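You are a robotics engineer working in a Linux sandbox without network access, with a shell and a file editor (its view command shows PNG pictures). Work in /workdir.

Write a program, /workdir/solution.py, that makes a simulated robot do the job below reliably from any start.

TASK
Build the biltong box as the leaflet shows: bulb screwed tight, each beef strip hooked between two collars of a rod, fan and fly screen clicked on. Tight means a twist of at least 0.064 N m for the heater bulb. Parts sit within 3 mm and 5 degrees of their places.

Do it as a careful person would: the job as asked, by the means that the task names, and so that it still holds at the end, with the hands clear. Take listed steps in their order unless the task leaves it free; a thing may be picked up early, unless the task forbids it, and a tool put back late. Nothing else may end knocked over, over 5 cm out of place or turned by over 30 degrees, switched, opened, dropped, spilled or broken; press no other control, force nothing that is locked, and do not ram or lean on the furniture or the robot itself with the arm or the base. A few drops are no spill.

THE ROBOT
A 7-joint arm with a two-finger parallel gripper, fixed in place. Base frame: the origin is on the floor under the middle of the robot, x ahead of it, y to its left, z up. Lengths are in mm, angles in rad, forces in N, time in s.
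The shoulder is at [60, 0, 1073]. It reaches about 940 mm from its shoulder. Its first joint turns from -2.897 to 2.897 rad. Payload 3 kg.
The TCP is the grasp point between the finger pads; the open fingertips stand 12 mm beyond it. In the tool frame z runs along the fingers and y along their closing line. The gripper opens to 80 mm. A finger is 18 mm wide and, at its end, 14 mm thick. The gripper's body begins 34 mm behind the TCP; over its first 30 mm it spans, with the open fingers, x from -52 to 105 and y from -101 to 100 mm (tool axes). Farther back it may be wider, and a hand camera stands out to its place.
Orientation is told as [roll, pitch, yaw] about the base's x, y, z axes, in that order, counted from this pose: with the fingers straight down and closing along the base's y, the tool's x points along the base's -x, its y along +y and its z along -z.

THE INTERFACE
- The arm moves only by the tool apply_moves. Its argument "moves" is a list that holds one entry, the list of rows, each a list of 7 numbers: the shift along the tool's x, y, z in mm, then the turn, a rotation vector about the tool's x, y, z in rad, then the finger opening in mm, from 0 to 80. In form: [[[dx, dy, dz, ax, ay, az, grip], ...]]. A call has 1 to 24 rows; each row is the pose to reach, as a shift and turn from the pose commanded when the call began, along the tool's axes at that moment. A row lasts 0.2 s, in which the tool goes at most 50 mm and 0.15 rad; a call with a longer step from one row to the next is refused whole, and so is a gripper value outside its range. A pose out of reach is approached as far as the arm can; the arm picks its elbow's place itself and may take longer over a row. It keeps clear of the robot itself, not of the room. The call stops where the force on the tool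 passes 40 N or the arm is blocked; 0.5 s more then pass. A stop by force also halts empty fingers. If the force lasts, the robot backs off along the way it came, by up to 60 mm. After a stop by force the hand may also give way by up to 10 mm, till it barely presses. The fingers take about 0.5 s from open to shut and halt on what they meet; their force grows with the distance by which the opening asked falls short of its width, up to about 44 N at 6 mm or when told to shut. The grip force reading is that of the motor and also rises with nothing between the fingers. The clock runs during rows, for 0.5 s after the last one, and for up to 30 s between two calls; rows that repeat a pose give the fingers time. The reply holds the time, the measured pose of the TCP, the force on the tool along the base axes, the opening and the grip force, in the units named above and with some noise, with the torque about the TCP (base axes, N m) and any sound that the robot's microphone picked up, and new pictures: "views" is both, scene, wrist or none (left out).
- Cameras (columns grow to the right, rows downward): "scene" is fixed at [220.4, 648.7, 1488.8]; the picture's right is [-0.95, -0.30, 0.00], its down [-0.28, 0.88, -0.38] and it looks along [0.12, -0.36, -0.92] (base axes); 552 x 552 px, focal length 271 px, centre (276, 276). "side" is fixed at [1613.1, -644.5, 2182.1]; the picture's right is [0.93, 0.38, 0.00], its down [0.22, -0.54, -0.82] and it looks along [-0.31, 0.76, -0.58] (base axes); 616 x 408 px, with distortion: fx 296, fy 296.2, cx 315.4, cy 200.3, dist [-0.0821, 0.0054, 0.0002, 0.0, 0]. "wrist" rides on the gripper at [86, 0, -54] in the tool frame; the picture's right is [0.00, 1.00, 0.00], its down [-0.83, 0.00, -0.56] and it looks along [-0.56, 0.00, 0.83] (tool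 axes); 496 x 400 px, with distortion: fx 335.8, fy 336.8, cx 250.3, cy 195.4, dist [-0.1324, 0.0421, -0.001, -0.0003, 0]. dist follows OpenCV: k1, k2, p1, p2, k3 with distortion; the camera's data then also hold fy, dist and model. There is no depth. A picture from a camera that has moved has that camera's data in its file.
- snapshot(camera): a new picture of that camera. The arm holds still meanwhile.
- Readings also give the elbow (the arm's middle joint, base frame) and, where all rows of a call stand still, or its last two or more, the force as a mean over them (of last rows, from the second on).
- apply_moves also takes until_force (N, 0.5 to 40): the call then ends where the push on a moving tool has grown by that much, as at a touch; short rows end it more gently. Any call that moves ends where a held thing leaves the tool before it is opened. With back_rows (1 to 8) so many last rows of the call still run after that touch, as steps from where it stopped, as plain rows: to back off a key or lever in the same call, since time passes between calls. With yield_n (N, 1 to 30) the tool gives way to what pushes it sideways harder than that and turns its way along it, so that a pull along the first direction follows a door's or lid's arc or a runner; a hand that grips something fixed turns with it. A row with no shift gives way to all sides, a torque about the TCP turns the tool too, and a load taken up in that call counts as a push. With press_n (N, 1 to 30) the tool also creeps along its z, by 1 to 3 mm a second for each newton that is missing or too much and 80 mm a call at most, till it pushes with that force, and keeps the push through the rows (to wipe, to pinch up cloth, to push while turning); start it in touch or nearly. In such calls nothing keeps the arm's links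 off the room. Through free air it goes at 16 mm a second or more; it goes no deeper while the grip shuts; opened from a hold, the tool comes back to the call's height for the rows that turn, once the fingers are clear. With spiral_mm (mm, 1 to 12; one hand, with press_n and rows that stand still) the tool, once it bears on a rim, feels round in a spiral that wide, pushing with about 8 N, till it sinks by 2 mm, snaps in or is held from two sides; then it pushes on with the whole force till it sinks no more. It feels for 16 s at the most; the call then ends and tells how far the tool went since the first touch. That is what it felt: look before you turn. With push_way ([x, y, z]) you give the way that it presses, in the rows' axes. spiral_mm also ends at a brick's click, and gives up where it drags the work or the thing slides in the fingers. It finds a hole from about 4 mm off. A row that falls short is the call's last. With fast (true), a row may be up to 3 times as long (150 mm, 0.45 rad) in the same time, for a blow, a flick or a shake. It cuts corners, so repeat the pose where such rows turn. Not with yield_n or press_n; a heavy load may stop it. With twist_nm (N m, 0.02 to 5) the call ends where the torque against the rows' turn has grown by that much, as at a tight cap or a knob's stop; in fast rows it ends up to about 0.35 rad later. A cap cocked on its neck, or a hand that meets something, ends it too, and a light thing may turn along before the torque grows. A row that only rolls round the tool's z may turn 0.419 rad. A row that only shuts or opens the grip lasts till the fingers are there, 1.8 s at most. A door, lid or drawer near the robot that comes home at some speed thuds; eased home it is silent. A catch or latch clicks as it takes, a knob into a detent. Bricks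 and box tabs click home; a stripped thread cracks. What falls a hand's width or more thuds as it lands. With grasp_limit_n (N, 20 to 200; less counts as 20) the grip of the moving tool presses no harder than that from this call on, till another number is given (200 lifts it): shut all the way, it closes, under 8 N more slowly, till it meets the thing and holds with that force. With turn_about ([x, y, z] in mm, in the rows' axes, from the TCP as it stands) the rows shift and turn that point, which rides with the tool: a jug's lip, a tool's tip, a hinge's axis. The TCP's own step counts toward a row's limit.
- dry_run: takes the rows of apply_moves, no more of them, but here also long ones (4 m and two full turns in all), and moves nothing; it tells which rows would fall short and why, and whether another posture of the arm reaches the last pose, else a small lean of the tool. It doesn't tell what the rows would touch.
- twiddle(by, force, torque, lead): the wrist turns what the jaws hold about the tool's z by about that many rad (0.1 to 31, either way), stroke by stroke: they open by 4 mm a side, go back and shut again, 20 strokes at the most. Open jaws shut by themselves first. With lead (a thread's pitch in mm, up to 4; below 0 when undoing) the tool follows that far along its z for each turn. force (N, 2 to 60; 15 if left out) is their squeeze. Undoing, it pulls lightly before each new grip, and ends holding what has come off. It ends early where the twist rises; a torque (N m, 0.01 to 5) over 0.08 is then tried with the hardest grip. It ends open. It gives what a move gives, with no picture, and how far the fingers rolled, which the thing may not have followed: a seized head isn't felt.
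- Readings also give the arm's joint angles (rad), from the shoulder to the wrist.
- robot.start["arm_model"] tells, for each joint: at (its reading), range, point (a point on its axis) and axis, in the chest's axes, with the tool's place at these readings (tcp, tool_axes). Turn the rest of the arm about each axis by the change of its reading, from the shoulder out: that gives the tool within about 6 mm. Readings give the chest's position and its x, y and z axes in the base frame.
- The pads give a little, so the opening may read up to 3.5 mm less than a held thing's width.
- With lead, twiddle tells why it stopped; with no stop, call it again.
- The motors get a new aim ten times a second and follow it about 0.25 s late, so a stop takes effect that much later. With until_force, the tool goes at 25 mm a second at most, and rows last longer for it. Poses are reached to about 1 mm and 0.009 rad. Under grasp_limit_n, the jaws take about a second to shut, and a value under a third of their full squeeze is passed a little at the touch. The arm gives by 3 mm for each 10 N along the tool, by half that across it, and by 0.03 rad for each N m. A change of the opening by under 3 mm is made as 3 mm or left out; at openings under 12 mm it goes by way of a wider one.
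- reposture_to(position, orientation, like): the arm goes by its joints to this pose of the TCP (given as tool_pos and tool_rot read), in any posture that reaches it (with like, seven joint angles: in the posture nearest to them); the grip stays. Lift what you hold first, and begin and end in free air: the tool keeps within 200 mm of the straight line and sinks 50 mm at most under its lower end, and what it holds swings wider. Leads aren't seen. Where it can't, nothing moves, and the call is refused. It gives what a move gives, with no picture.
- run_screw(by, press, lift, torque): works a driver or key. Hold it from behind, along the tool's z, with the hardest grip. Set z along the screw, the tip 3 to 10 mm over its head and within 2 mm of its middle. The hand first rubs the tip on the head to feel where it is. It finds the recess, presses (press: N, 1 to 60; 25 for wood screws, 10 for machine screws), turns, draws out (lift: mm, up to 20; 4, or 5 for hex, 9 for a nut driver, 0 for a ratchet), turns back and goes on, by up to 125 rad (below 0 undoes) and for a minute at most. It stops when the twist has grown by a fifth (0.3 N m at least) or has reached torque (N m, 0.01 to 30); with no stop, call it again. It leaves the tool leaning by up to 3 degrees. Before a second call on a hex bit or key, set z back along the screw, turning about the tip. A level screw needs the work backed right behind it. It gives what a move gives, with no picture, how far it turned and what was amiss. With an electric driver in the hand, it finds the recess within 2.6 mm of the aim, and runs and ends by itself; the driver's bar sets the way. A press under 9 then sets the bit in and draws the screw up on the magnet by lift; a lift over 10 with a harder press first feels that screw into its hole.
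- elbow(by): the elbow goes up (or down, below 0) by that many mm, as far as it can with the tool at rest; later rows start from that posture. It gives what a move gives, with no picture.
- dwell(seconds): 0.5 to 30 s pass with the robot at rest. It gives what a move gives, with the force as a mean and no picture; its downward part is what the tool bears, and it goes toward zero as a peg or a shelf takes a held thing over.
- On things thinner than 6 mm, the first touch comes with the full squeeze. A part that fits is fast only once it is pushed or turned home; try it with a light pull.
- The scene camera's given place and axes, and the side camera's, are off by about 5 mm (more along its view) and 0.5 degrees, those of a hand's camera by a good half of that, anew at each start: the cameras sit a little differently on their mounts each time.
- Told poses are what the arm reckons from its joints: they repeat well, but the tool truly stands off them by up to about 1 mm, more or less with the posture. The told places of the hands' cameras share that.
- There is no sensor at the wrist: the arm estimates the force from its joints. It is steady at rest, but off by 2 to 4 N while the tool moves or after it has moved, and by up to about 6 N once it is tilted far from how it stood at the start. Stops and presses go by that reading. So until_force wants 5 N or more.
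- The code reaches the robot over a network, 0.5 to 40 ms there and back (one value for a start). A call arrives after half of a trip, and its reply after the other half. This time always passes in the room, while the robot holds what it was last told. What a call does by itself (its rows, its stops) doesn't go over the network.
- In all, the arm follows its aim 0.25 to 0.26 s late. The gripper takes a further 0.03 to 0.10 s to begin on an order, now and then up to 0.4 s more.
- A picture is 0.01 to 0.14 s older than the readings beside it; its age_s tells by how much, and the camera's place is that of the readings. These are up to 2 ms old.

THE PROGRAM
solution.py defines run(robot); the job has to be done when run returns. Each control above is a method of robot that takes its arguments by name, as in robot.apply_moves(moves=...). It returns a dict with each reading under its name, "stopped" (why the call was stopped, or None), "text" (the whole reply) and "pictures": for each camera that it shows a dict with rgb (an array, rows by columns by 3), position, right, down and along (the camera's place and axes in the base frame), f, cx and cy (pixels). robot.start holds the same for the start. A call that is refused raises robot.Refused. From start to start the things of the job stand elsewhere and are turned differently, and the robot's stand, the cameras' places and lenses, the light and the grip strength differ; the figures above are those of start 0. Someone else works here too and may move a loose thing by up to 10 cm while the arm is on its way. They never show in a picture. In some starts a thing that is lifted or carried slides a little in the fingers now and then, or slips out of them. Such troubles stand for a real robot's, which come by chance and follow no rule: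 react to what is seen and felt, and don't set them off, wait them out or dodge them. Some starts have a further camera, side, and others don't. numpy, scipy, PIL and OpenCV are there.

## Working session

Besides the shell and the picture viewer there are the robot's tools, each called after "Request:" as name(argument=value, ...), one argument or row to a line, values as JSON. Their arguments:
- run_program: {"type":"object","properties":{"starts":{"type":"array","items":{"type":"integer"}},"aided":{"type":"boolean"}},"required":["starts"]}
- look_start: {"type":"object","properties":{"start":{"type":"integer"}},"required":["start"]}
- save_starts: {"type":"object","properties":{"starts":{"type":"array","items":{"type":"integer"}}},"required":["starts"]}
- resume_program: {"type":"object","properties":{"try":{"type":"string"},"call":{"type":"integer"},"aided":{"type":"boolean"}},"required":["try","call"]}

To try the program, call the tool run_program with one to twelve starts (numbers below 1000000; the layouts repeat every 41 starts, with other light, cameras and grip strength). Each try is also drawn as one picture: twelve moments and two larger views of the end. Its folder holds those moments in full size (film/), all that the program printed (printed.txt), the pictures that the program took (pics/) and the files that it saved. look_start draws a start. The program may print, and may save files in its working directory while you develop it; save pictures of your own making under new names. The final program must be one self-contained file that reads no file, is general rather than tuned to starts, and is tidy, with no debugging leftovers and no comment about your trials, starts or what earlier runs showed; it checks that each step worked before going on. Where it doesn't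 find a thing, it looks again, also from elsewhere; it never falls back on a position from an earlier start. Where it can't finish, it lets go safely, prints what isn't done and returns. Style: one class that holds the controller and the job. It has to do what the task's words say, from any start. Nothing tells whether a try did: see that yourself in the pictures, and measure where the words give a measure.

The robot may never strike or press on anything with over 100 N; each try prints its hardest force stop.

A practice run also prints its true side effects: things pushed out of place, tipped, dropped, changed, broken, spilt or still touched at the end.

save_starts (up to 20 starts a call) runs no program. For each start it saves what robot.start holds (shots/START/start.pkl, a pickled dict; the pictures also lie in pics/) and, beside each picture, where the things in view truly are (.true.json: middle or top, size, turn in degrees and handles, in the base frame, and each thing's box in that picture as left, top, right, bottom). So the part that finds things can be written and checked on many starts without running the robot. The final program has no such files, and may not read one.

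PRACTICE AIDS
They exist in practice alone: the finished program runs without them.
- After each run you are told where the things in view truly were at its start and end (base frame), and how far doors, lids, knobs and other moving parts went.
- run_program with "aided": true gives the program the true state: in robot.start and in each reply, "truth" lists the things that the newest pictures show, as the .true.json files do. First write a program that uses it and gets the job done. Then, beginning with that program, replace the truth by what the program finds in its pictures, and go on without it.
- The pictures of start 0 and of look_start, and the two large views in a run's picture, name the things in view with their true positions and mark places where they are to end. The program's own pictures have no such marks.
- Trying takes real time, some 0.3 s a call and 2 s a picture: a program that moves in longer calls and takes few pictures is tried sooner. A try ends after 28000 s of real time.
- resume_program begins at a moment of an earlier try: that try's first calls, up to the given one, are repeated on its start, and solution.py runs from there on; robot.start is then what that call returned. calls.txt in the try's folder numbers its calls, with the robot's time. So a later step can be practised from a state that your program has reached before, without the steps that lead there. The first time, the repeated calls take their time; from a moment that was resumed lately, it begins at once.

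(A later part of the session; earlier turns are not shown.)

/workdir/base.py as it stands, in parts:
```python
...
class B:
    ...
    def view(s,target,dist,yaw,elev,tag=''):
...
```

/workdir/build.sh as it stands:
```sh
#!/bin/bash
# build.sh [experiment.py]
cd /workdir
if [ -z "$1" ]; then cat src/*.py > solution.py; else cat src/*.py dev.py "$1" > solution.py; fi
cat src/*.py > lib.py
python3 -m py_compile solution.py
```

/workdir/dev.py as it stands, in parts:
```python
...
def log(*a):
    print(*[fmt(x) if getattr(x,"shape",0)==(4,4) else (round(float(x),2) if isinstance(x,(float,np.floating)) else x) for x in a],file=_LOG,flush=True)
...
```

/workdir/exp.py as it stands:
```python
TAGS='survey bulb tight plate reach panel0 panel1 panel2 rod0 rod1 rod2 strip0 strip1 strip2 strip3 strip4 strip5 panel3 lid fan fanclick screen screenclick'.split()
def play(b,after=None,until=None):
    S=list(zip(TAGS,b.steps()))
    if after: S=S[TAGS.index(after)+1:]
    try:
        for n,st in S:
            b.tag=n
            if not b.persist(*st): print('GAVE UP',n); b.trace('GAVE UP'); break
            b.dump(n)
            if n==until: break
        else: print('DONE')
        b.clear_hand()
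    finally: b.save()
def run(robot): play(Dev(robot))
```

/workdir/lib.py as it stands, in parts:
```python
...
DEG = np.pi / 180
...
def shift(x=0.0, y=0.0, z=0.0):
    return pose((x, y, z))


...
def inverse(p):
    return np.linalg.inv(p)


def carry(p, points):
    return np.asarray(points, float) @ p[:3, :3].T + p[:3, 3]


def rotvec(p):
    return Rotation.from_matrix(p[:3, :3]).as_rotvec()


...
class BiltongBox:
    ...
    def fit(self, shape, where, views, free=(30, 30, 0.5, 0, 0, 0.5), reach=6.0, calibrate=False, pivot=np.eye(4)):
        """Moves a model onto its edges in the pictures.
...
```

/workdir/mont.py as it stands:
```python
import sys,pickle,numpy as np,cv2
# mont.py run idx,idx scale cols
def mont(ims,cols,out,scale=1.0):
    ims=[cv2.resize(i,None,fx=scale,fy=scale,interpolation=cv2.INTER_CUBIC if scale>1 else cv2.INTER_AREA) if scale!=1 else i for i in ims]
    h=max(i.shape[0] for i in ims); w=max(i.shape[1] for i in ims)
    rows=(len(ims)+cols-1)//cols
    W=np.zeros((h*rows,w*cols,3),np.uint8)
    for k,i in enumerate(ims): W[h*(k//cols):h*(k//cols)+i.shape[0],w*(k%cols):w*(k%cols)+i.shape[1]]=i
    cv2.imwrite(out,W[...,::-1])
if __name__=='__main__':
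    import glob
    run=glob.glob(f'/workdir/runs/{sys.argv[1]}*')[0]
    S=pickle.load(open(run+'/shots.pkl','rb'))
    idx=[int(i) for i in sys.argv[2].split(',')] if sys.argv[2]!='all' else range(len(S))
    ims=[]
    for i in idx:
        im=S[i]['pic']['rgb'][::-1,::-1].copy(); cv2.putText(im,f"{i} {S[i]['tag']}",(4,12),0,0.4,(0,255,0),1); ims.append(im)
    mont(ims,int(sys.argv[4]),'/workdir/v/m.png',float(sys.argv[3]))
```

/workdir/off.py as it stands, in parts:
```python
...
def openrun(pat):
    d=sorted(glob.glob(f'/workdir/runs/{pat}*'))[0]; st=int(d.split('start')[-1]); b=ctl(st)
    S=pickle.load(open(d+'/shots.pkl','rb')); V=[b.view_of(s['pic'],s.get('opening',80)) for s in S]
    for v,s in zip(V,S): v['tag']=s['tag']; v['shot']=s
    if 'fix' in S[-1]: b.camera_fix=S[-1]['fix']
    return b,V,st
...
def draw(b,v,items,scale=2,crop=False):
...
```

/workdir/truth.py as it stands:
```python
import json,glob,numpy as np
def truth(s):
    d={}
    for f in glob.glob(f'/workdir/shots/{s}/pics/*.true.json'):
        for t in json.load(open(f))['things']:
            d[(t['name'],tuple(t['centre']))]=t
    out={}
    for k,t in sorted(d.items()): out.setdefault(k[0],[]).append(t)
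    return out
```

```bash
cd /workdir; grep "p3[89]\]\|p4[0-3]\]" runs/035_start11/log.txt | cut -c1-150 | grep -v "mouth [1-6]"; grep "p2[3-6]\]" runs/035_start13/log.txt | cut -c1-130 | head -30;  python3 - <<'E'
from off import *
b,V,st=openrun('035_start11')
ims=[draw(b,V[i],[],1) for i in (41,42,43)]
b,V,st=openrun('035_start13')
ims+=[draw(b,V[i],[],1) for i in (24,25,27)]
b,V,st=openrun('035_start12')
ims+=[draw(b,V[i],[],1) for i in (45,46,47)]
b,V,st=openrun('035_start10')
ims+=[draw(b,V[i],[],1) for i in (24,25,26)]
mont(ims,3,'v/m.png',1.1)
E
```

```text
[254 p38] sits end 0.57 [ 0.29  0.02 -0.31] yaw 0.07 z [0.0018, 0.0003, 1.0]
[254 p38] DUMP panel1
[260 p40] rack 0.64 [291.9  724.26 740.59] yaw -50.23 z [-0.0005, -0.0, 1.0]
[260 p40] white 0.97 [336.62 763.9  740.62] yaw -49.80 z [0.0, 0.0005, 1.0]
[260 p40] white 0.97 [336.54 763.87 740.62] yaw -49.80 z [0.0004, 0.0006, 1.0]
[260 p40] white 0.97 [336.68 763.93 740.6 ] yaw -49.79 z [-0.0003, 0.0003, 1.0]
[260 p40] shove rack 14.01 [0. 0. 0.] yaw -0.00 z [-0.0, 0.0, 1.0]
[260 p40] chose white 10.54 [ 35.   0. 203.] yaw -0.00 z [-0.1392, 0.0, -0.9903]
[264 p40] took white z 203.9 F [-0.5 -0.1  1.8] T [-0.1  -0.08 -0.07] op 3.8 26.3 q3 0.45  
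[268 p41] TRUE white [5.93 0.5  5.59]
[268 p41] frame 0.86 [381.59 486.51 740.46] yaw -47.14 z [0.0, 0.0, 1.0]
[271 p41] mouth 0 -0.42 z 415.4 F [-1.2  0.1  2.6] T [-0.03 -0.18  0.02] op 3.8 25.5 q3 0.46 stopped in row 7: the force on the 
[292 p41] mouth 7 -1.51 z 414.2 F [ 0.9 -1.8  1.5] T [0.14 0.08 0.08] op 3.8 25.5 q3 0.48 stopped in row 5: the force on the 
[294 p41] TROUBLE the back panel the white panel did not enter its grooves
[298 p41] mouth 0 5.39 z 238.9 F [-1.7 -2.4  2.5] T [-0.09  0.29  0.01] op 3.8 26.1 q3 0.46 stopped in row 7: the force on the 
[318 p41] mouth 7 10.25 z 243.9 F [-0.4 -2.4  1.2] T [ 0.23  0.14 -0.01] op 3.8 25.7 q3 0.44 stopped in row 4: the force on the 
[330 p43] rack 0.48 [291.61 724.4  740.59] yaw -49.78 z [-0.0005, -0.0, 1.0]
[330 p43] white 0.56 [335.16 758.17 740.62] yaw -49.38 z [0.0219, 0.0191, 0.9996]
[330 p43] white 0.55 [335.07 758.13 740.76] yaw -49.39 z [0.0225, 0.0195, 0.9996]
[330 p43] white 0.56 [335.24 758.2  740.46] yaw -49.37 z [0.0215, 0.0189, 0.9996]
[330 p43] shove rack 14.04 [0. 0. 0.] yaw 0.00 z [0.0, 0.0, 1.0]
[330 p43] chose white 10.56 [ 35.   0. 203.] yaw -0.00 z [-0.1392, 0.0, -0.9903]
[334 p43] missed white 7.5
[335 p43] TROUBLE the back panel the white panel could not be picked up
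[165 p23] plate 1.0 [ 588.17 -136.    739.75] yaw 173.93 z [0.0, 0.0, 1.0]
[168 p23] took plate z 19.8 F [ 0.   0.7 -0.1] T [0.12 0.18 0.02] op 7.6 32.5 q3 -0.12  
[173 p24] held plate 0.72 0.72 0.0 0.0
[173 p24] TRUE plate [ 0.   -0.47 -0.61]
[173 p24] lid 0.85 [488.75 341.23 739.75] yaw 90.85 z [0.0, 0.0, 1.0]
[176 p25] held plate 0.07 0.31 4.0 0.0
[176 p25] TRUE plate [-3.72 -0.86  7.59]
[178 p25] seat 0 9.1 z 56.9 F [1.1 0.  0.8] T [-0.09  0.1   0.33] op 7.2 33.3 q3 0.24 stopped in row 12: the force on th 
[181 p25] seat 1 8.9 z 56.7 F [0.4 0.1 0.9] T [-0.08  0.24  0.17] op 7.2 32.9 q3 0.24 stopped in row 3: the force on the 
[184 p25] seat 2 8.9 z 56.7 F [-0.1  0.1  1.4] T [-0.08  0.11  0.3 ] op 7.2 32.5 q3 0.24 stopped in row 3: the force on the 
[187 p25] seat 3 8.7 z 56.5 F [ 0.3 -0.5  0.9] T [0.05 0.12 0.13] op 7.2 32.8 q3 0.24 stopped in row 3: the force on the 
[187 p25] TROUBLE the drip plate the plate did not go into its seat
[188 p25] NOTE stopped in row 19: the held thing left the tool; the commanded pose is now the measured one heard: thud
[192 p26] frame 0.85 [628.96  66.57 739.75] yaw -91.51 z [0.0, 0.0, 1.0]
[192 p26] shove frame inf None
[192 p26] TROUBLE the drip plate there is no room to take hold of the plate
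```

View /workdir/v/m.png

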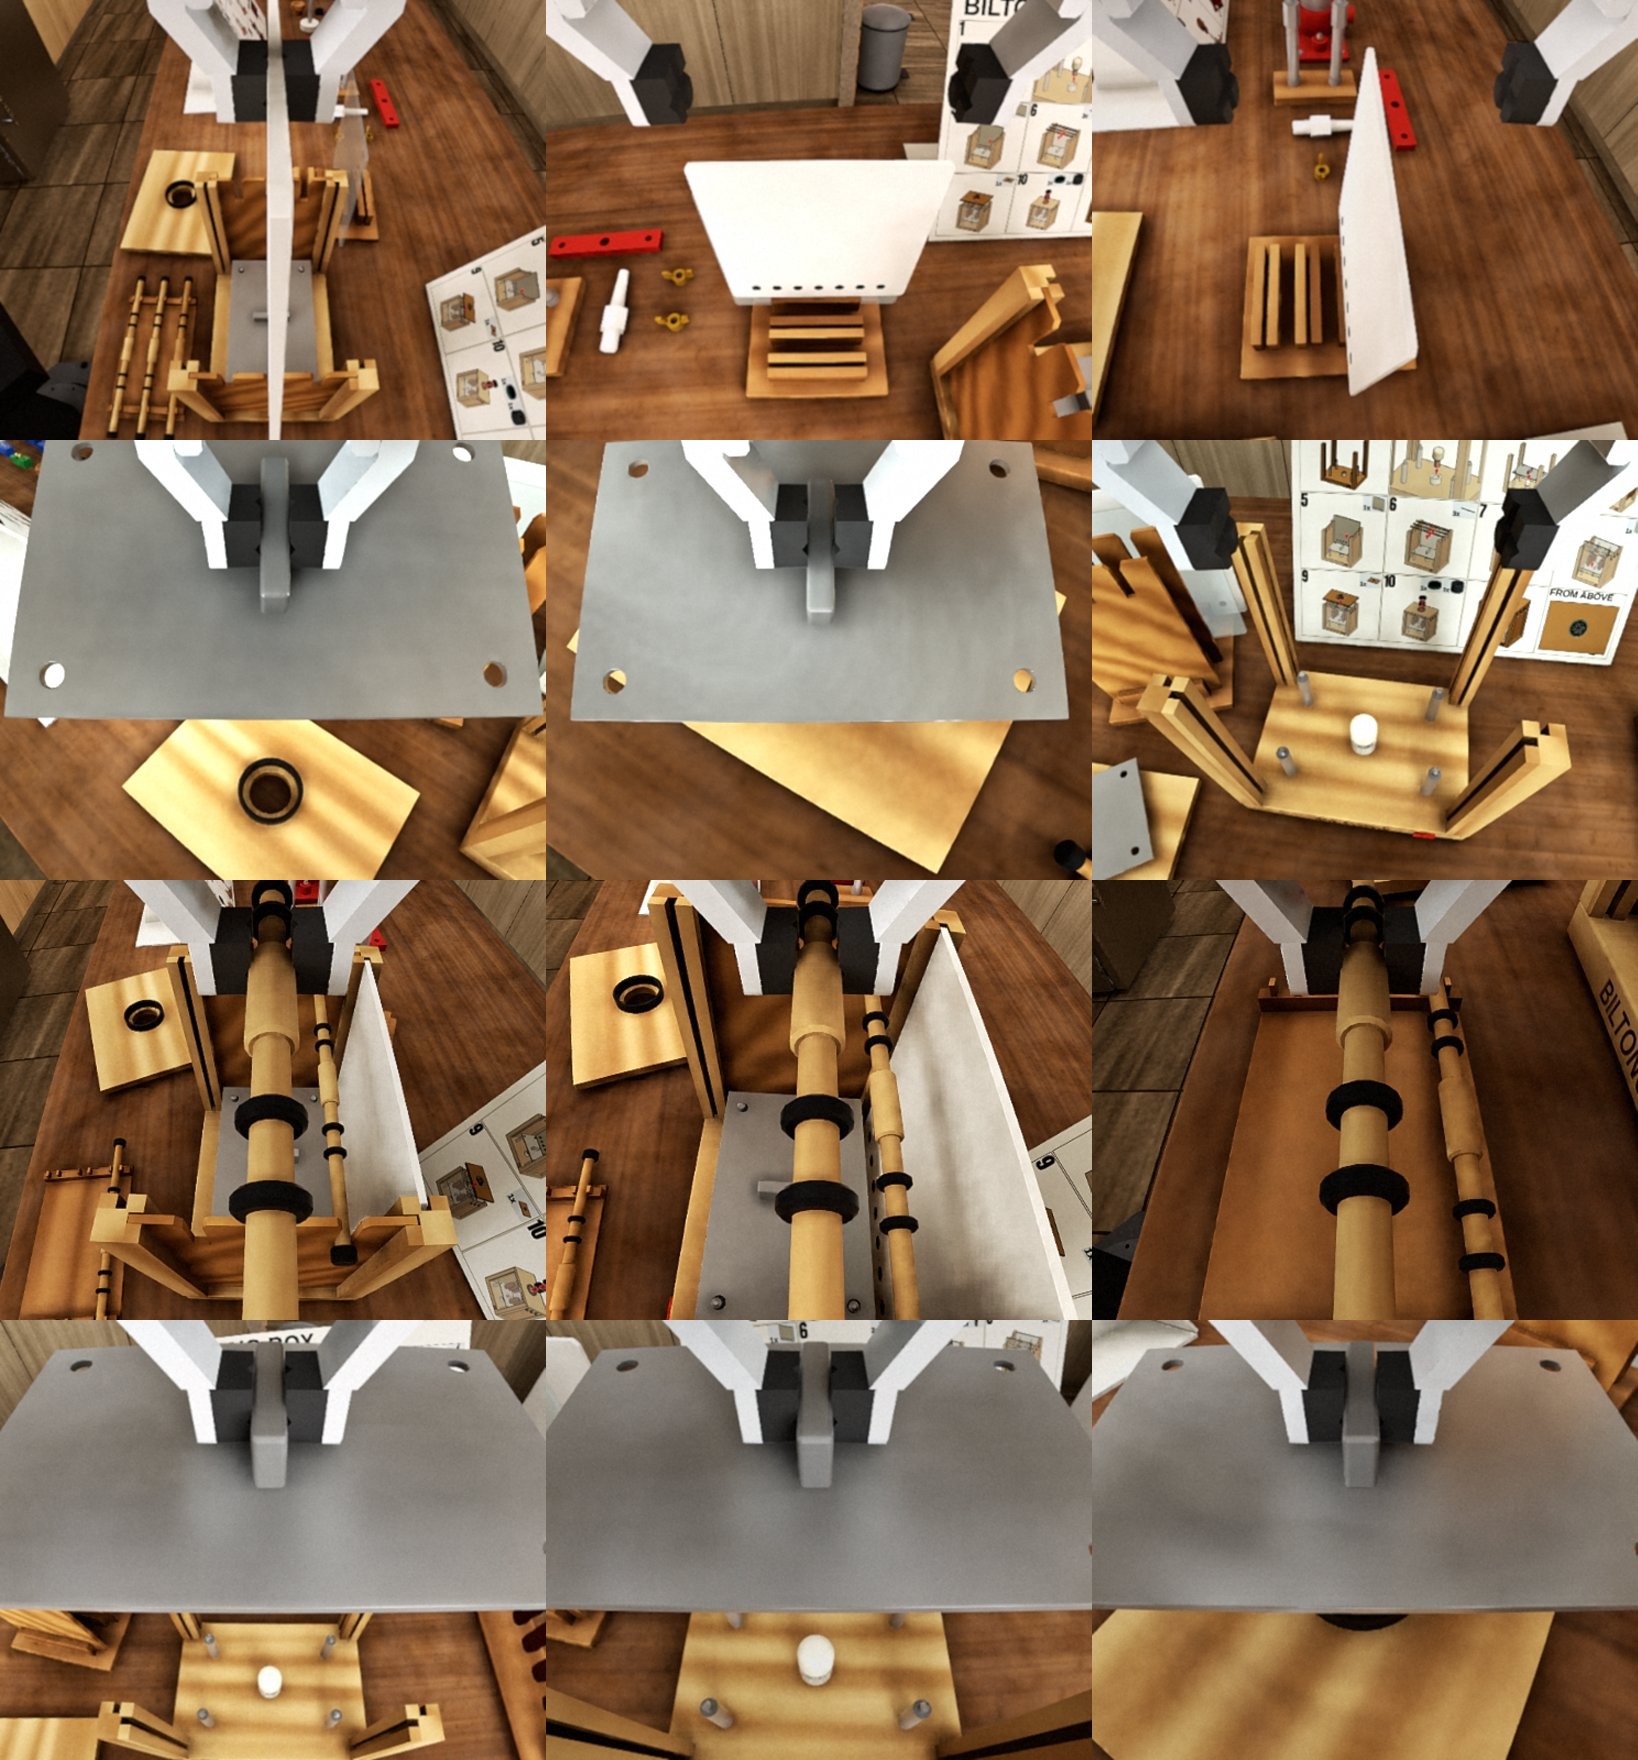

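```bash
cd /workdir; grep "p4[0-9]\]\|p5[0-4]\]" runs/035_start12/log.txt | grep -v "TRUE\|frame" | cut -c1-110 | head -40; grep "\] rack" runs/035_start11/log.txt | cut -c1-70; python3 - <<'E'
from off import *
b,V,st=openrun('035_start11')
f=lambda i,k=-1:(V[i]['shot']['fits'][k][0],V[i]['shot']['fits'][k][1])
ims=[draw(b,V[i],[f(i,0)],1.3) for i in (39,40,42,43)]
b,V,st=openrun('035_start12')
ims+=[draw(b,V[i],[f(i,0)],1.3) for i in (40,44)]
mont(ims,3,'v/m.png',1)
E
```

```text
[268 p40] rod 0.89 [277.19 322.06 739.75] yaw 134.64 z [0.0, 0.0, 1.0]
[271 p40] took rod z 22.3 F [-1.2  0.5  1.1] T [0.08 0.03 0.02] op 10.5 41.6 q3 -0.0  
[271 p40] shove cradle 27.95 [21. 21.  0.] yaw 0.00 z [0.0, 0.0, 1.0]
[272 p40] shoved z 22.5 F [-0.5 -0.5  0.5] T [ 0.21  0.04 -0.01] op 10.5 41.9 q3 -0.02  
[276 p41] held rod 0.56 0.56 1.0 0.0
[279 p42] held rod 0.55 0.55 1.0 0.0
[283 p42] seat 0 -0.19 z 196.1 F [0.6 0.  2.2] T [-0.05  0.31  0.02] op 10.5 42.2 q3 -0.09 stopped in row 14: 
[288 p43] sits rod 0.82 [-0.25 -0.3  -0.69] yaw -0.14 z [0.0054, -0.0007, 1.0]
[288 p43] DUMP rod0
[288 p43] chose rod 1.99 [ 0.   0.  22.6] yaw 180.00 z [0.0, 0.0, -1.0]
[291 p44] rod 0.55 [273.03 349.77 739.8 ] yaw 134.73 z [0.0001, 0.0001, 1.0]
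[294 p44] took rod z 22.0 F [0.7 0.9 0.5] T [-0.1   0.22  0.15] op 10.5 42.1 q3 -0.04  
[294 p44] shove cradle 5.05 [0. 0. 0.] yaw 0.00 z [-0.0, 0.0, 1.0]
[298 p45] held rod 0.51 0.51 1.0 0.0
[301 p46] held rod 0.5 0.5 1.0 0.0
[305 p46] TROUBLE rod 2 the rod did not go into its seat
[309 p47] held rod 0.39 0.41 -3.0 0.0
[314 p47] chose rod 1.99 [ 0.   0.  22.6] yaw 180.00 z [0.0, 0.0, -1.0]
[317 p48] rod 0.56 [271.22 348.48 740.14] yaw 134.41 z [0.0765, 0.0707, 0.9946]
[320 p48] took rod z 22.3 F [-0.1 -0.3  1.8] T [0.   0.36 0.07] op 10.4 41.7 q3 -0.04  
[320 p48] shove cradle 4.92 [0. 0. 0.] yaw 0.00 z [-0.0, 0.0, 1.0]
[324 p49] held rod 0.43 0.45 2.0 0.0
[327 p50] held rod 0.43 0.43 1.0 0.0
[331 p50] TROUBLE rod 2 the rod did not go into its seat
[335 p51] held rod 0.41 0.44 -3.0 0.0
[340 p51] chose rod 3.78 [ 0.    0.52 22.57] yaw 180.00 z [0.0, -0.1045, -0.9945]
[343 p52] rod 0.53 [269.82 347.18 740.61] yaw 134.18 z [0.15, 0.143, 0.9783]
[346 p53] rod 0.93 [283.58 337.87 740.  ] yaw 134.13 z [0.0, 0.0, 1.0]
[346 p53] rod 0.9 [310.36 363.45 740.  ] yaw 134.16 z [0.0, 0.0, 1.0]
[346 p53] rod 0.55 [299.25 374.97 740.  ] yaw 134.11 z [0.0, 0.0, 1.0]
[346 p53] rod 0.61 [294.78 326.37 740.  ] yaw 134.09 z [0.0, 0.0, 1.0]
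[346 p53] rod 0.58 [272.36 349.43 740.  ] yaw 134.16 z [0.0, 0.0, 1.0]
[346 p53] rod 0.58 [321.51 352.02 740.  ] yaw 134.14 z [0.0, 0.0, 1.0]
[346 p53] chose rod 2.57 [ 0.   0.  22.6] yaw 180.00 z [0.0, 0.0, -1.0]
[349 p54] rod 0.88 [283.85 338.04 740.  ] yaw 134.14 z [0.0, 0.0, 1.0]
[352 p54] took rod z 22.6 F [-0.5  1.3  1.8] T [-0.15  0.26 -0.08] op 10.6 41.8 q3 -0.05  
[352 p54] shove cradle 12.75 [-0. -0.  0.] yaw 0.00 z [0.0, 0.0, 1.0]
[42 p12] rack 0.66 [303.79 743.15 740.46] yaw -29.50 z [0.0, 0.0, 1.0]
[42 p12] rack 0.16 [383.   489.21 740.46] yaw -45.77 z [0.0, 0.0, 1.0]
[42 p12] rack 0.17 [369.8  501.77 740.46] yaw -47.38 z [0.0, 0.0, 1.0]
[186 p28] rack 0.62 [304.35 743.11 740.46] yaw -29.38 z [0.0, 0.0, 1.0
[198 p30] rack 0.43 [291.85 724.48 740.59] yaw -50.23 z [-0.0005, -0.0
[212 p32] rack 0.41 [291.75 724.68 740.59] yaw -50.16 z [-0.0005, -0.0
[236 p36] rack 0.56 [291.79 724.21 740.59] yaw -50.24 z [-0.0005, -0.0
[260 p40] rack 0.64 [291.9  724.26 740.59] yaw -50.23 z [-0.0005, -0.0
[330 p43] rack 0.48 [291.61 724.4  740.59] yaw -49.78 z [-0.0005, -0.0
[342 p45] rack 0.48 [291.57 724.76 740.59] yaw -49.68 z [-0.0005, -0.0
[348 p47] rack 0.48 [291.59 724.48 740.59] yaw -49.65 z [-0.0005, -0.0
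[358 p49] rack 0.48 [291.77 724.55 740.59] yaw -49.70 z [-0.0005, -0.0
[370 p51] rack 0.48 [291.35 724.49 740.59] yaw -49.59 z [-0.0005, -0.0
```

View /workdir/v/m.png

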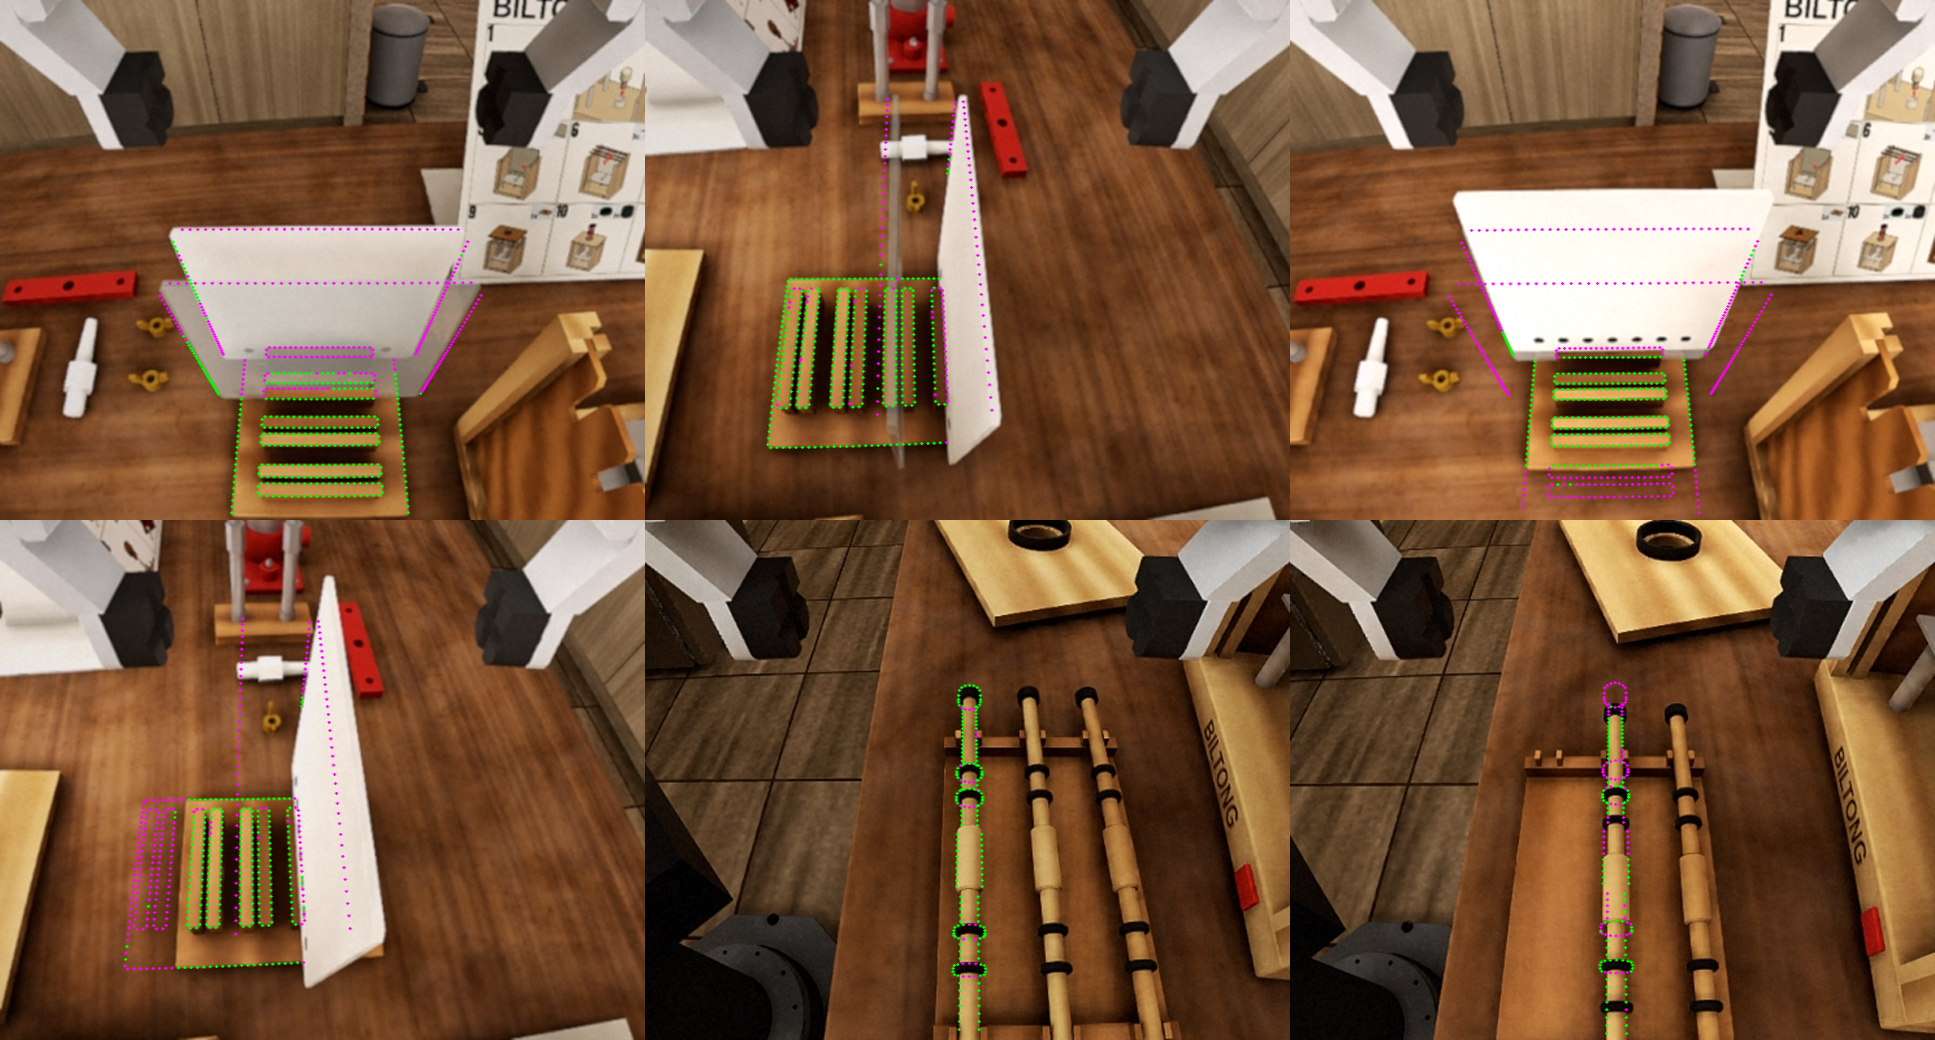

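```bash
cd /workdir; cat > t19.py <<'E'
from off import *
import sys,re
MID=dict(end=112,white=112,clear=112,hook=88,plate=9.5,lid=14,bulb=26,rod=17.6,fan=14.7,screen=6.5)
def cases(pats):
    for d in sorted(sum((glob.glob('runs/'+p) for p in pats),[])):
        b,V,st=openrun(d[5:]); T={}
        for l in open(d+'/log.txt'):
            m=re.match(r'\[\d+ p(\d+)\] TRUE \w+ \[(.*)\]',l)
            if m: T[int(m[1])]=np.array(m[2].split(),float)
        for i,v in enumerate(V):
            if v['shot']['load']: yield d[5:],i,b,v,T.get(i)
def measure(b,name,held,view,free=(1.5,0.5,1.5,0,0.05,0)):
    shape=dict(b.shapes[name],edges=b.shapes[name]['edges']*(np.arange(12)!=10))
    kept=b.fit(shape,view['tool']@held,[view],(0.3,0.5,0.3,0,0.006,0),3,pivot=inverse(held))[1]
    r=[b.fit(shape,view['tool']@held@shift(z=-d),[view],free,6,pivot=inverse(held@shift(z=-d))) for d in np.arange(-2,14.1,2)]
    w,s=max(r,key=lambda p:p[1]); new=inverse(view['tool'])@w
    return kept,s,carry(new,MID[name]*Z)-carry(held,MID[name]*Z),rotvec(new@inverse(held))[1]/DEG
if __name__=='__main__':
    name=sys.argv[1]
    for d,i,b,v,T in cases(sys.argv[2:]):
        if v['shot']['load']==name:
            k,s,off,a=measure(b,name,v['shot']['held'],v)
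            print(d[1:3]+'s'+d[9:],i,'%.2f %.2f'%(k,s),off.round(1),'%.1f'%a,'T',None if T is None else T.round(1))
E
./build.sh exp.py; OMP_NUM_THREADS=1 python3 t19.py plate '034*' '035*'
```

```text
34s4 24 0.73 0.93 [-0.8 -0.1  0.8] -0.0 T [-1.1  0.4 -0.6]
34s4 25 0.72 0.93 [-0.6  0.   0.7] 0.0 T [-0.9 -0.1 -0.2]
34s4 26 0.58 0.75 [-0.9  0.2  0.6] 0.1 T [-1.7  0.2 -0.8]
34s4 27 0.61 0.77 [-1.   0.3  0.6] 0.2 T [-1.7 -0.4  0.2]
34s5 25 0.47 0.64 [-0.5  0.1  0.6] -0.1 T [-1.  -0.8 -0.3]
34s5 26 0.52 0.58 [-0.4 -0.   0.7] -0.1 T [-1.2 -0.4  0. ]
34s5 27 0.67 0.66 [-0.4  0.1  0.5] -0.1 T [-0.9 -0.2 -0.2]
34s5 28 0.67 0.67 [-0.4  0.2  0.5] -0.0 T [-0.5 -0.3  0.4]
34s6 22 0.46 0.76 [0.7 0.3 1. ] -0.3 T [ 0.6 -0.3 -0.6]
34s6 23 0.48 0.76 [0.9 0.3 0.8] -0.0 T [ 0.9  0.1 -0. ]
34s6 24 0.71 0.72 [0.2 0.1 0.8] 0.1 T [-0.3 -0.7 -0.5]
34s6 25 0.75 0.74 [0.2 0.2 0.9] 0.0 T [-0.3 -0.8 -0.5]
35s10 22 0.56 0.76 [-1.   0.   0.4] 0.0 T [-1.5  0.5 -0.1]
35s10 23 0.62 0.78 [-0.9 -0.   0.5] -0.3 T [-0.8 -0.5  0. ]
35s10 24 0.46 0.68 [-1.5  0.   0.2] 0.5 T [-2.4  0.2 -0.5]
35s10 25 0.33 0.66 [-1.6  0.   0.7] 0.0 T [-1.9 -0.3 -0.7]
35s10 26 0.38 0.70 [-1.7  0.1  0.3] -0.0 T [-2.2 -0.  -0.7]
35s10 29 0.65 0.65 [0.6 0.3 0.2] -0.1 T [ 0.4 -0.4 -0.5]
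35s10 30 0.65 0.65 [0.6 0.3 0.2] -0.0 T [ 0.5 -0.1 -0.6]
35s11 22 1.00 0.99 [-0.  -0.2  0.8] -0.1 T [-0.5  0.1  0.2]
35s11 23 0.99 0.99 [ 0.  -0.1  0.7] -0.1 T [-0.2  0.4  0.1]
35s11 24 0.82 0.89 [0.2 0.2 0.9] -0.1 T [-0.2 -0.1  0.6]
35s11 25 0.77 0.88 [0.2 0.1 0.9] -0.1 T [-0.2  0.6  0.6]
35s12 21 0.41 0.45 [-2.   0.1  3.9] 2.7 T [-0.1  0.3 -0.8]
35s12 22 0.41 0.44 [-2.   0.1  3.9] 2.7 T [-0.2  0.5 -0.7]
35s12 23 0.74 0.74 [-0.5  0.2  0.5] -0.2 T [-0.5  0.6  0. ]
35s12 24 0.74 0.73 [-0.5  0.2  0.5] -0.1 T [-0.3  0.  -0.8]
35s13 24 0.72 0.71 [ 0.1 -0.2  0.7] -0.1 T [ 0.  -0.5 -0.6]
35s13 25 0.04 0.95 [-3.  -0.2  9. ] -1.1 T [-3.7 -0.9  7.6]
35s8 27 0.87 0.97 [-1.  -0.3  0.8] -0.4 T [-1.3  0.3 -0.3]
35s8 28 0.72 0.96 [-0.9 -0.2  0.7] -0.1 T [-1.1  0.   0.5]
35s8 29 0.53 0.78 [-1.6 -0.3  0.7] -0.3 T [-1.7 -0.3  0.2]
35s8 30 0.47 0.78 [-1.2 -0.2  0.7] -0.2 T [-1.3  0.   0.3]
35s9 22 0.70 0.78 [0.5 0.2 0.8] -0.0 T [-0.3 -0.1  0.5]
35s9 23 0.78 0.80 [0.3 0.  1. ] -0.4 T [-0.6 -0.2 -0.3]
35s9 24 0.59 0.68 [-0.2  0.3  0.5] 0.1 T [-0.9 -0.1 -0.3]
35s9 25 0.62 0.67 [-0.3  0.4  0.5] -0.1 T [-0.5  0.1 -0.3]
```

```bash
cd /workdir; (OMP_NUM_THREADS=1 python3 t19.py rod '034*[46]' '035*[028]' > /tmp/a &  OMP_NUM_THREADS=1 python3 t19.py hook '034*[46]' '035*[028]' > /tmp/b; wait); awk 'NR%2==0' /tmp/a; echo; awk 'NR%3==0' /tmp/b; for n in bulb lid fan screen; do echo $n; OMP_NUM_THREADS=1 python3 t19.py $n '034*[46]' '035*[0128]' | awk 'NR%2==0'; done
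```

```text
34s4 51 0.53 0.60 [-0.6 -0.2 -0.6] -1.7 T [-0.1 -0.  -0.3]
34s4 55 0.49 0.59 [-0.8 -0.1 -1.3] -1.1 T [-1.4 -0.  -0.7]
34s4 58 0.56 0.57 [-0.3 -0.2  0.7] 0.3 T [-0.3 -0.1  0.2]
34s4 62 0.51 0.60 [-0.4 -0.2 -0.8] -0.5 T [-1.4 -0.2 -0.5]
34s6 42 0.46 0.59 [ 0.5 -0.1  1.4] -0.2 T [ 0.4  0.  -0.5]
34s6 46 0.46 0.61 [ 0.9 -0.1  0.6] -0.1 T [ 1.2  0.6 -1. ]
34s6 50 0.47 0.60 [ 0.8 -0.   1.1] -0.1 T [ 0.2  0.4 -0.1]
35s10 45 0.63 0.63 [ 0.4 -0.1 -1.2] -0.9 T [-0.1 -0.2 -0.8]
35s10 49 0.57 0.58 [-0.4 -0.1 -1.2] -1.5 T [-0.1  0.5 -0.4]
35s10 53 0.56 0.57 [ 0.3 -0.1  0.6] 0.7 T [-0.6  0.4 -0.8]
35s12 41 0.52 0.52 [ 1.6 -0.1  0.7] 1.6 T [ 0.9  0.  -0. ]
35s12 45 0.38 0.52 [-0.1  0.1  4.1] 2.0 T [16.4  0.2 -0.7]
35s12 47 0.36 0.47 [ 0.1  1.1 14.4] 1.1 T [16.5 -0.1 -1.6]
35s12 50 0.41 0.51 [ 1.6 -0.  -1.1] -0.4 T [16.4 -0.2 -0.6]
35s12 55 0.49 0.61 [ 1.1 -0.1 -0.6] -0.8 T [ 0.6  0.3 -0.2]
35s12 59 0.53 0.58 [0.2 0.  0.4] 0.5 T [ 0.5  0.1 -0.7]
35s8 45 0.61 0.66 [ 0.4 -0.1 -0.1] -1.7 T [ 0.6 -0.2 -0.2]
35s8 49 0.63 0.69 [ 0.3 -0.2  1. ] -0.1 T [ 0.5 -0.2 -0.2]
35s8 53 0.64 0.70 [ 0.4 -0.3  0.4] -1.4 T [ 1.2 -0.2 -0.4]

34s4 72 0.57 0.57 [-0.1 -0.2  0.4] -0.3 T [ 0.  -0.6 -0.8]
34s4 78 0.56 0.58 [ 2.3 -0.5 -0.9] 1.2 T [ 1.1 -1.1 -1.4]
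34s4 99 0.52 0.52 [ 1.7 -0.1 -0.1] 1.3 T [ 1.4  0.2 -1.7]
34s4 105 0.56 0.56 [ 0.1 -0.1  0.1] 0.3 T [-0.8  0.1 -1.3]
34s6 60 0.59 0.63 [ 1.2  0.2 -0.2] 0.4 T [-0.  -0.2 -1. ]
34s6 66 0.58 0.61 [ 0.9  0.3 -0.2] 0.5 T [ 0.  -0.1 -1.1]
34s6 75 0.61 0.62 [ 1.8  0.  -1.1] 0.2 T [ 1.1 -0.  -1.3]
34s6 81 0.63 0.64 [1.  0.1 0.4] 0.6 T [ 0.1 -0.1 -0.7]
35s10 63 0.59 0.61 [ 0.6  0.1 -1.3] -0.3 T [-0.7  0.1 -1.6]
35s10 69 0.61 0.63 [ 0.1  0.2 -0.4] 0.1 T [-0.5 -0.2 -1.4]
35s10 79 0.62 0.63 [-0.7 -0.3  0.9] -0.0 T [-0.4 -0.7 -0.8]
35s10 85 0.49 0.49 [0.3 0.1 0.4] 0.6 T [-0.3 -0.2 -0.3]
35s12 69 0.53 0.56 [-3.9  0.   3.7] -3.2 T [-0.3 -0.6 -1.8]
35s12 75 0.53 0.54 [0.1 0.1 1.1] 0.7 T [ 0.7 -0.2 -1.9]
35s12 84 0.49 0.52 [-3.8 -0.2  4.4] -3.1 T [ 0.6 -0.2 -0.8]
35s12 90 0.53 0.53 [ 1.3  0.  -0.2] 0.7 T [-0.1 -0.1 -1.3]
35s8 63 0.56 0.56 [ 0.6 -0.4 -0.5] -0.4 T [-0.3 -1.2 -0.5]
35s8 69 0.58 0.58 [ 1.2 -0.1 -0.8] 0.1 T [ 0.  -0.5 -1.1]
35s8 78 0.57 0.57 [ 0.6 -0.2 -0.8] -0.3 T [-1.  -0.3 -0.8]
35s8 84 0.47 0.48 [-0.1 -0.2  0.6] 0.6 T [-0.5 -0.4 -0.5]
bulb
34s4 17 0.53 0.73 [0.4 0.  0.5] 0.1 T None
34s6 14 0.58 0.68 [ 0.8  0.1 -0.1] -0.4 T None
34s6 16 0.78 0.92 [ 1.3  0.1 -0.6] 0.0 T None
35s10 15 0.73 0.73 [-0.2  0.  -0.4] -0.7 T None
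35s11 14 0.83 0.83 [-0.1  0.  -0.1] -0.4 T None
35s11 16 0.05 0.87 [ 1.3 -0.   1.8] 1.0 T None
35s12 14 0.73 0.78 [-0.5 -0.   0.1] -1.5 T None
35s8 15 0.53 0.73 [ 1.1 -0.1 -1.1] -0.2 T None
35s8 17 0.68 0.63 [ 0.2 -0.2  0.3] -0.3 T None
35s8 19 0.78 0.87 [-0.2  0.  -0.5] -0.8 T None
lid
34s6 89 0.38 0.48 [ 0.6 -0.   0.8] -1.2 T [ 0.4 -0.2 -0.2]
35s12 98 0.39 0.48 [ 0.9 -0.1  0.6] -1.5 T [0.4 0.5 0.2]
fan
34s4 117 0.99 0.99 [ 0.7 -0.1  0. ] 0.8 T None
34s6 93 0.99 0.99 [ 0.8  0.1 -0.1] 0.5 T None
35s10 97 0.98 0.98 [ 0.2  0.  -0.4] 0.5 T None
35s12 102 0.98 1.00 [ 1.  -0.  -0.6] 0.1 T None
35s8 96 0.99 1.00 [ 0.5 -0.2 -0.2] 0.3 T None
screen
34s4 122 0.55 0.86 [-0.2 -0.2  1.7] 0.6 T None
34s6 98 0.43 0.84 [0.2 0.1 1.4] 0.4 T None
34s6 101 0.39 0.82 [0.5 0.1 0.9] 1.0 T None
35s10 104 0.45 0.82 [-0.  0.  1.] 1.0 T None
35s12 106 0.04 0.82 [ 0.8 -0.1  0.8] 0.9 T None
35s8 100 0.55 0.88 [ 0.3 -0.2  1.1] 1.0 T None
```

```bash
cd /workdir; ls; wc -l src/*.py; cat build.sh; cat full.py; cat dev.py
```

```text
L
S
__pycache__
ba.py
base.py
build.sh
cal_005.npy
cal_006.npy
dev.py
dv.py
e1.py
ed.py
exp.py
fix006.npy
full.py
lay.py
lib.py
mont.py
off.py
pics
plan.py
runs
shots
solution.py
src
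src_v1
src_v2
src_v3
start0
t1.py
t10.py
t11.py
t12.py
t13.py
t14.py
t15.py
t16.py
t17.py
t18.py
t19.py
t2.py
t3.py
t4.py
t5.py
t6.py
t7.py
t8.py
t9.py
tl.py
truth.py
v
   33 src/00_head.py
  132 src/10_geom.py
  203 src/20_models.py
  197 src/30_arm.py
  223 src/40_eye.py
  128 src/45_room.py
  146 src/50_find.py
  190 src/60_hand.py
  339 src/70_job.py
    4 src/90_tmp.py
 1595 total
#!/bin/bash
# build.sh [experiment.py]
cd /workdir
if [ -z "$1" ]; then cat src/*.py > solution.py; else cat src/*.py dev.py "$1" > solution.py; fi
cat src/*.py > lib.py
python3 -m py_compile solution.py
TAGS='survey bulb tight plate reach panel0 panel1 panel2 rod0 rod1 rod2 strip0 strip1 strip2 strip3 strip4 strip5 panel3 lid fan fanclick screen screenclick'.split()
def play(b,after=None,until=None):
    S=list(zip(TAGS,b.steps()))
    if after: S=S[TAGS.index(after)+1:]
    try:
        for n,st in S:
            b.tag=n
            if not b.persist(*st): print('GAVE UP',n); b.trace('GAVE UP'); break
            b.dump(n)
            if n==until: break
        else: print('DONE')
        b.clear_hand()
    finally: b.save()

import pickle as _pk, time as _time, os as _os
_LOG=open('log.txt','w')
def log(*a):
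    print(*[fmt(x) if getattr(x,"shape",0)==(4,4) else (round(float(x),2) if isinstance(x,(float,np.floating)) else x) for x in a],file=_LOG,flush=True)
np.set_printoptions(precision=2,suppress=True,linewidth=170)
def fmt(p): return f"{p[:3,3].round(2)} yaw {np.degrees(yaw_of(p)):.2f} z {p[:3,2].round(4).tolist()}"
class _Rob:
    def __init__(s,r): s.r=r; s.start=r.start; s.Refused=r.Refused; s.n=0
    def __getattr__(s,k):
        f=getattr(s.r,k)
        def g(**a):
            s.n+=1; s.last=f(**a); return s.last
        return g
class Dev(BiltongBox):
    shots=[]; tag=''
    def __init__(self,robot): super().__init__(_Rob(robot))
    def trace(self,*a): log(f'[{self.robot.n} p{len(self.shots)-1}]',*a)
    def view_of(self,shot,opening):
        v=super().view_of(shot,opening); self.shots.append(dict(tag=self.tag,pic=shot,opening=opening,fix=self.camera_fix.copy(),place=dict(self.place),load=self.load,held=self.held,fits=[])); v['idx']=len(self.shots)-1; return v
    def fit(self,shape,where,views,*a,**k):
        r=super().fit(shape,where,views,*a,**k)
        for v in views:
            if 'idx' in v and len(self.shots[v['idx']]['fits'])<14: self.shots[v['idx']]['fits'].append((shape,r[0],np.packbits(v['free'])))
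        return r
    def picture(self):
        v=super().picture()
        if self.load:
            key=dict(end='end panel',white='white back',clear='clear front',hook='beef',plate='drip',lid='box lid',bulb='heater bulb',rod='hanging rod',fan='round fan',screen='fly screen')[self.load]
            mid=dict(end=112,white=112,clear=112,hook=88,plate=9.5,lid=14,bulb=26,rod=17.6,fan=14.7,screen=6.5)[self.load]
            exp=carry(self.tool@self.held,mid*Z); T=[np.array(t['centre'])-exp for t in self.robot.last.get('truth',[]) if key in t['name']]
            if T: self.trace('TRUE',self.load,min(T,key=np.linalg.norm)@self.tool[:3,:3])
        return v
    def note_reply(self):
        if 'sound' in self.reply['text'] or 'heard' in self.reply['text'] or (self.reply['stopped'] and 'changed by' not in self.reply['stopped']): self.trace('NOTE',self.reply['stopped'],self.said())
    def save(self): _pk.dump(self.shots,open('shots.pkl','wb'))
    def st(self,*a):
        r=self.reply; m=inverse(self.aim)@self.tool
        self.trace(*a,'z',self.tool[2,3]-740,'F',np.array(r['contact_force']),'T',np.array(r['ft_torque']),'op',r['opening'],r['finger_force'],'q3',r['joint angles'][2],(r['stopped'] or '')[:34],self.said())
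    def said(self):
        keep=[l for l in self.reply['text'].split('\n') if not l.startswith(('joints allow','stopped in','mean force','time_s','tool_','contact_f','ft_tor','opening','finger_f','joint ang','elbow','chest'))]
        return ' | '.join(keep)[:400]
    def dump(self,name):
        _pk.dump({k:v for k,v in self.__dict__.items() if k not in('robot','reply')},open(f'state_{name}_{self.robot.n}.pkl','wb')); self.trace('DUMP',name)
    def load(self,path):
        self.__dict__.update(_pk.load(open(path,'rb')))
def resume(robot,pat):
    import glob
    b=Dev.__new__(Dev); b.robot=_Rob(robot); b.reply=robot.start; path=sorted(glob.glob('/workdir/runs/'+pat))[-1]; b.load(path)
    b.robot.n=int(path.split('_')[-1][:-4])
    b.shapes={'rack':b.shapes['rack'],**{k:(dict(v,solids=b.shapes[k]['solids']) if k in('frame','lid') else v) for k,v in SHAPES.items()}}; b.bulk={**BULK,**{k:b.bulk[k] for k in ('frame','rack','lid')}}
    if 'tool_pos' not in b.reply: b.reply=b.robot.dwell(seconds=0.5)
    return b
```

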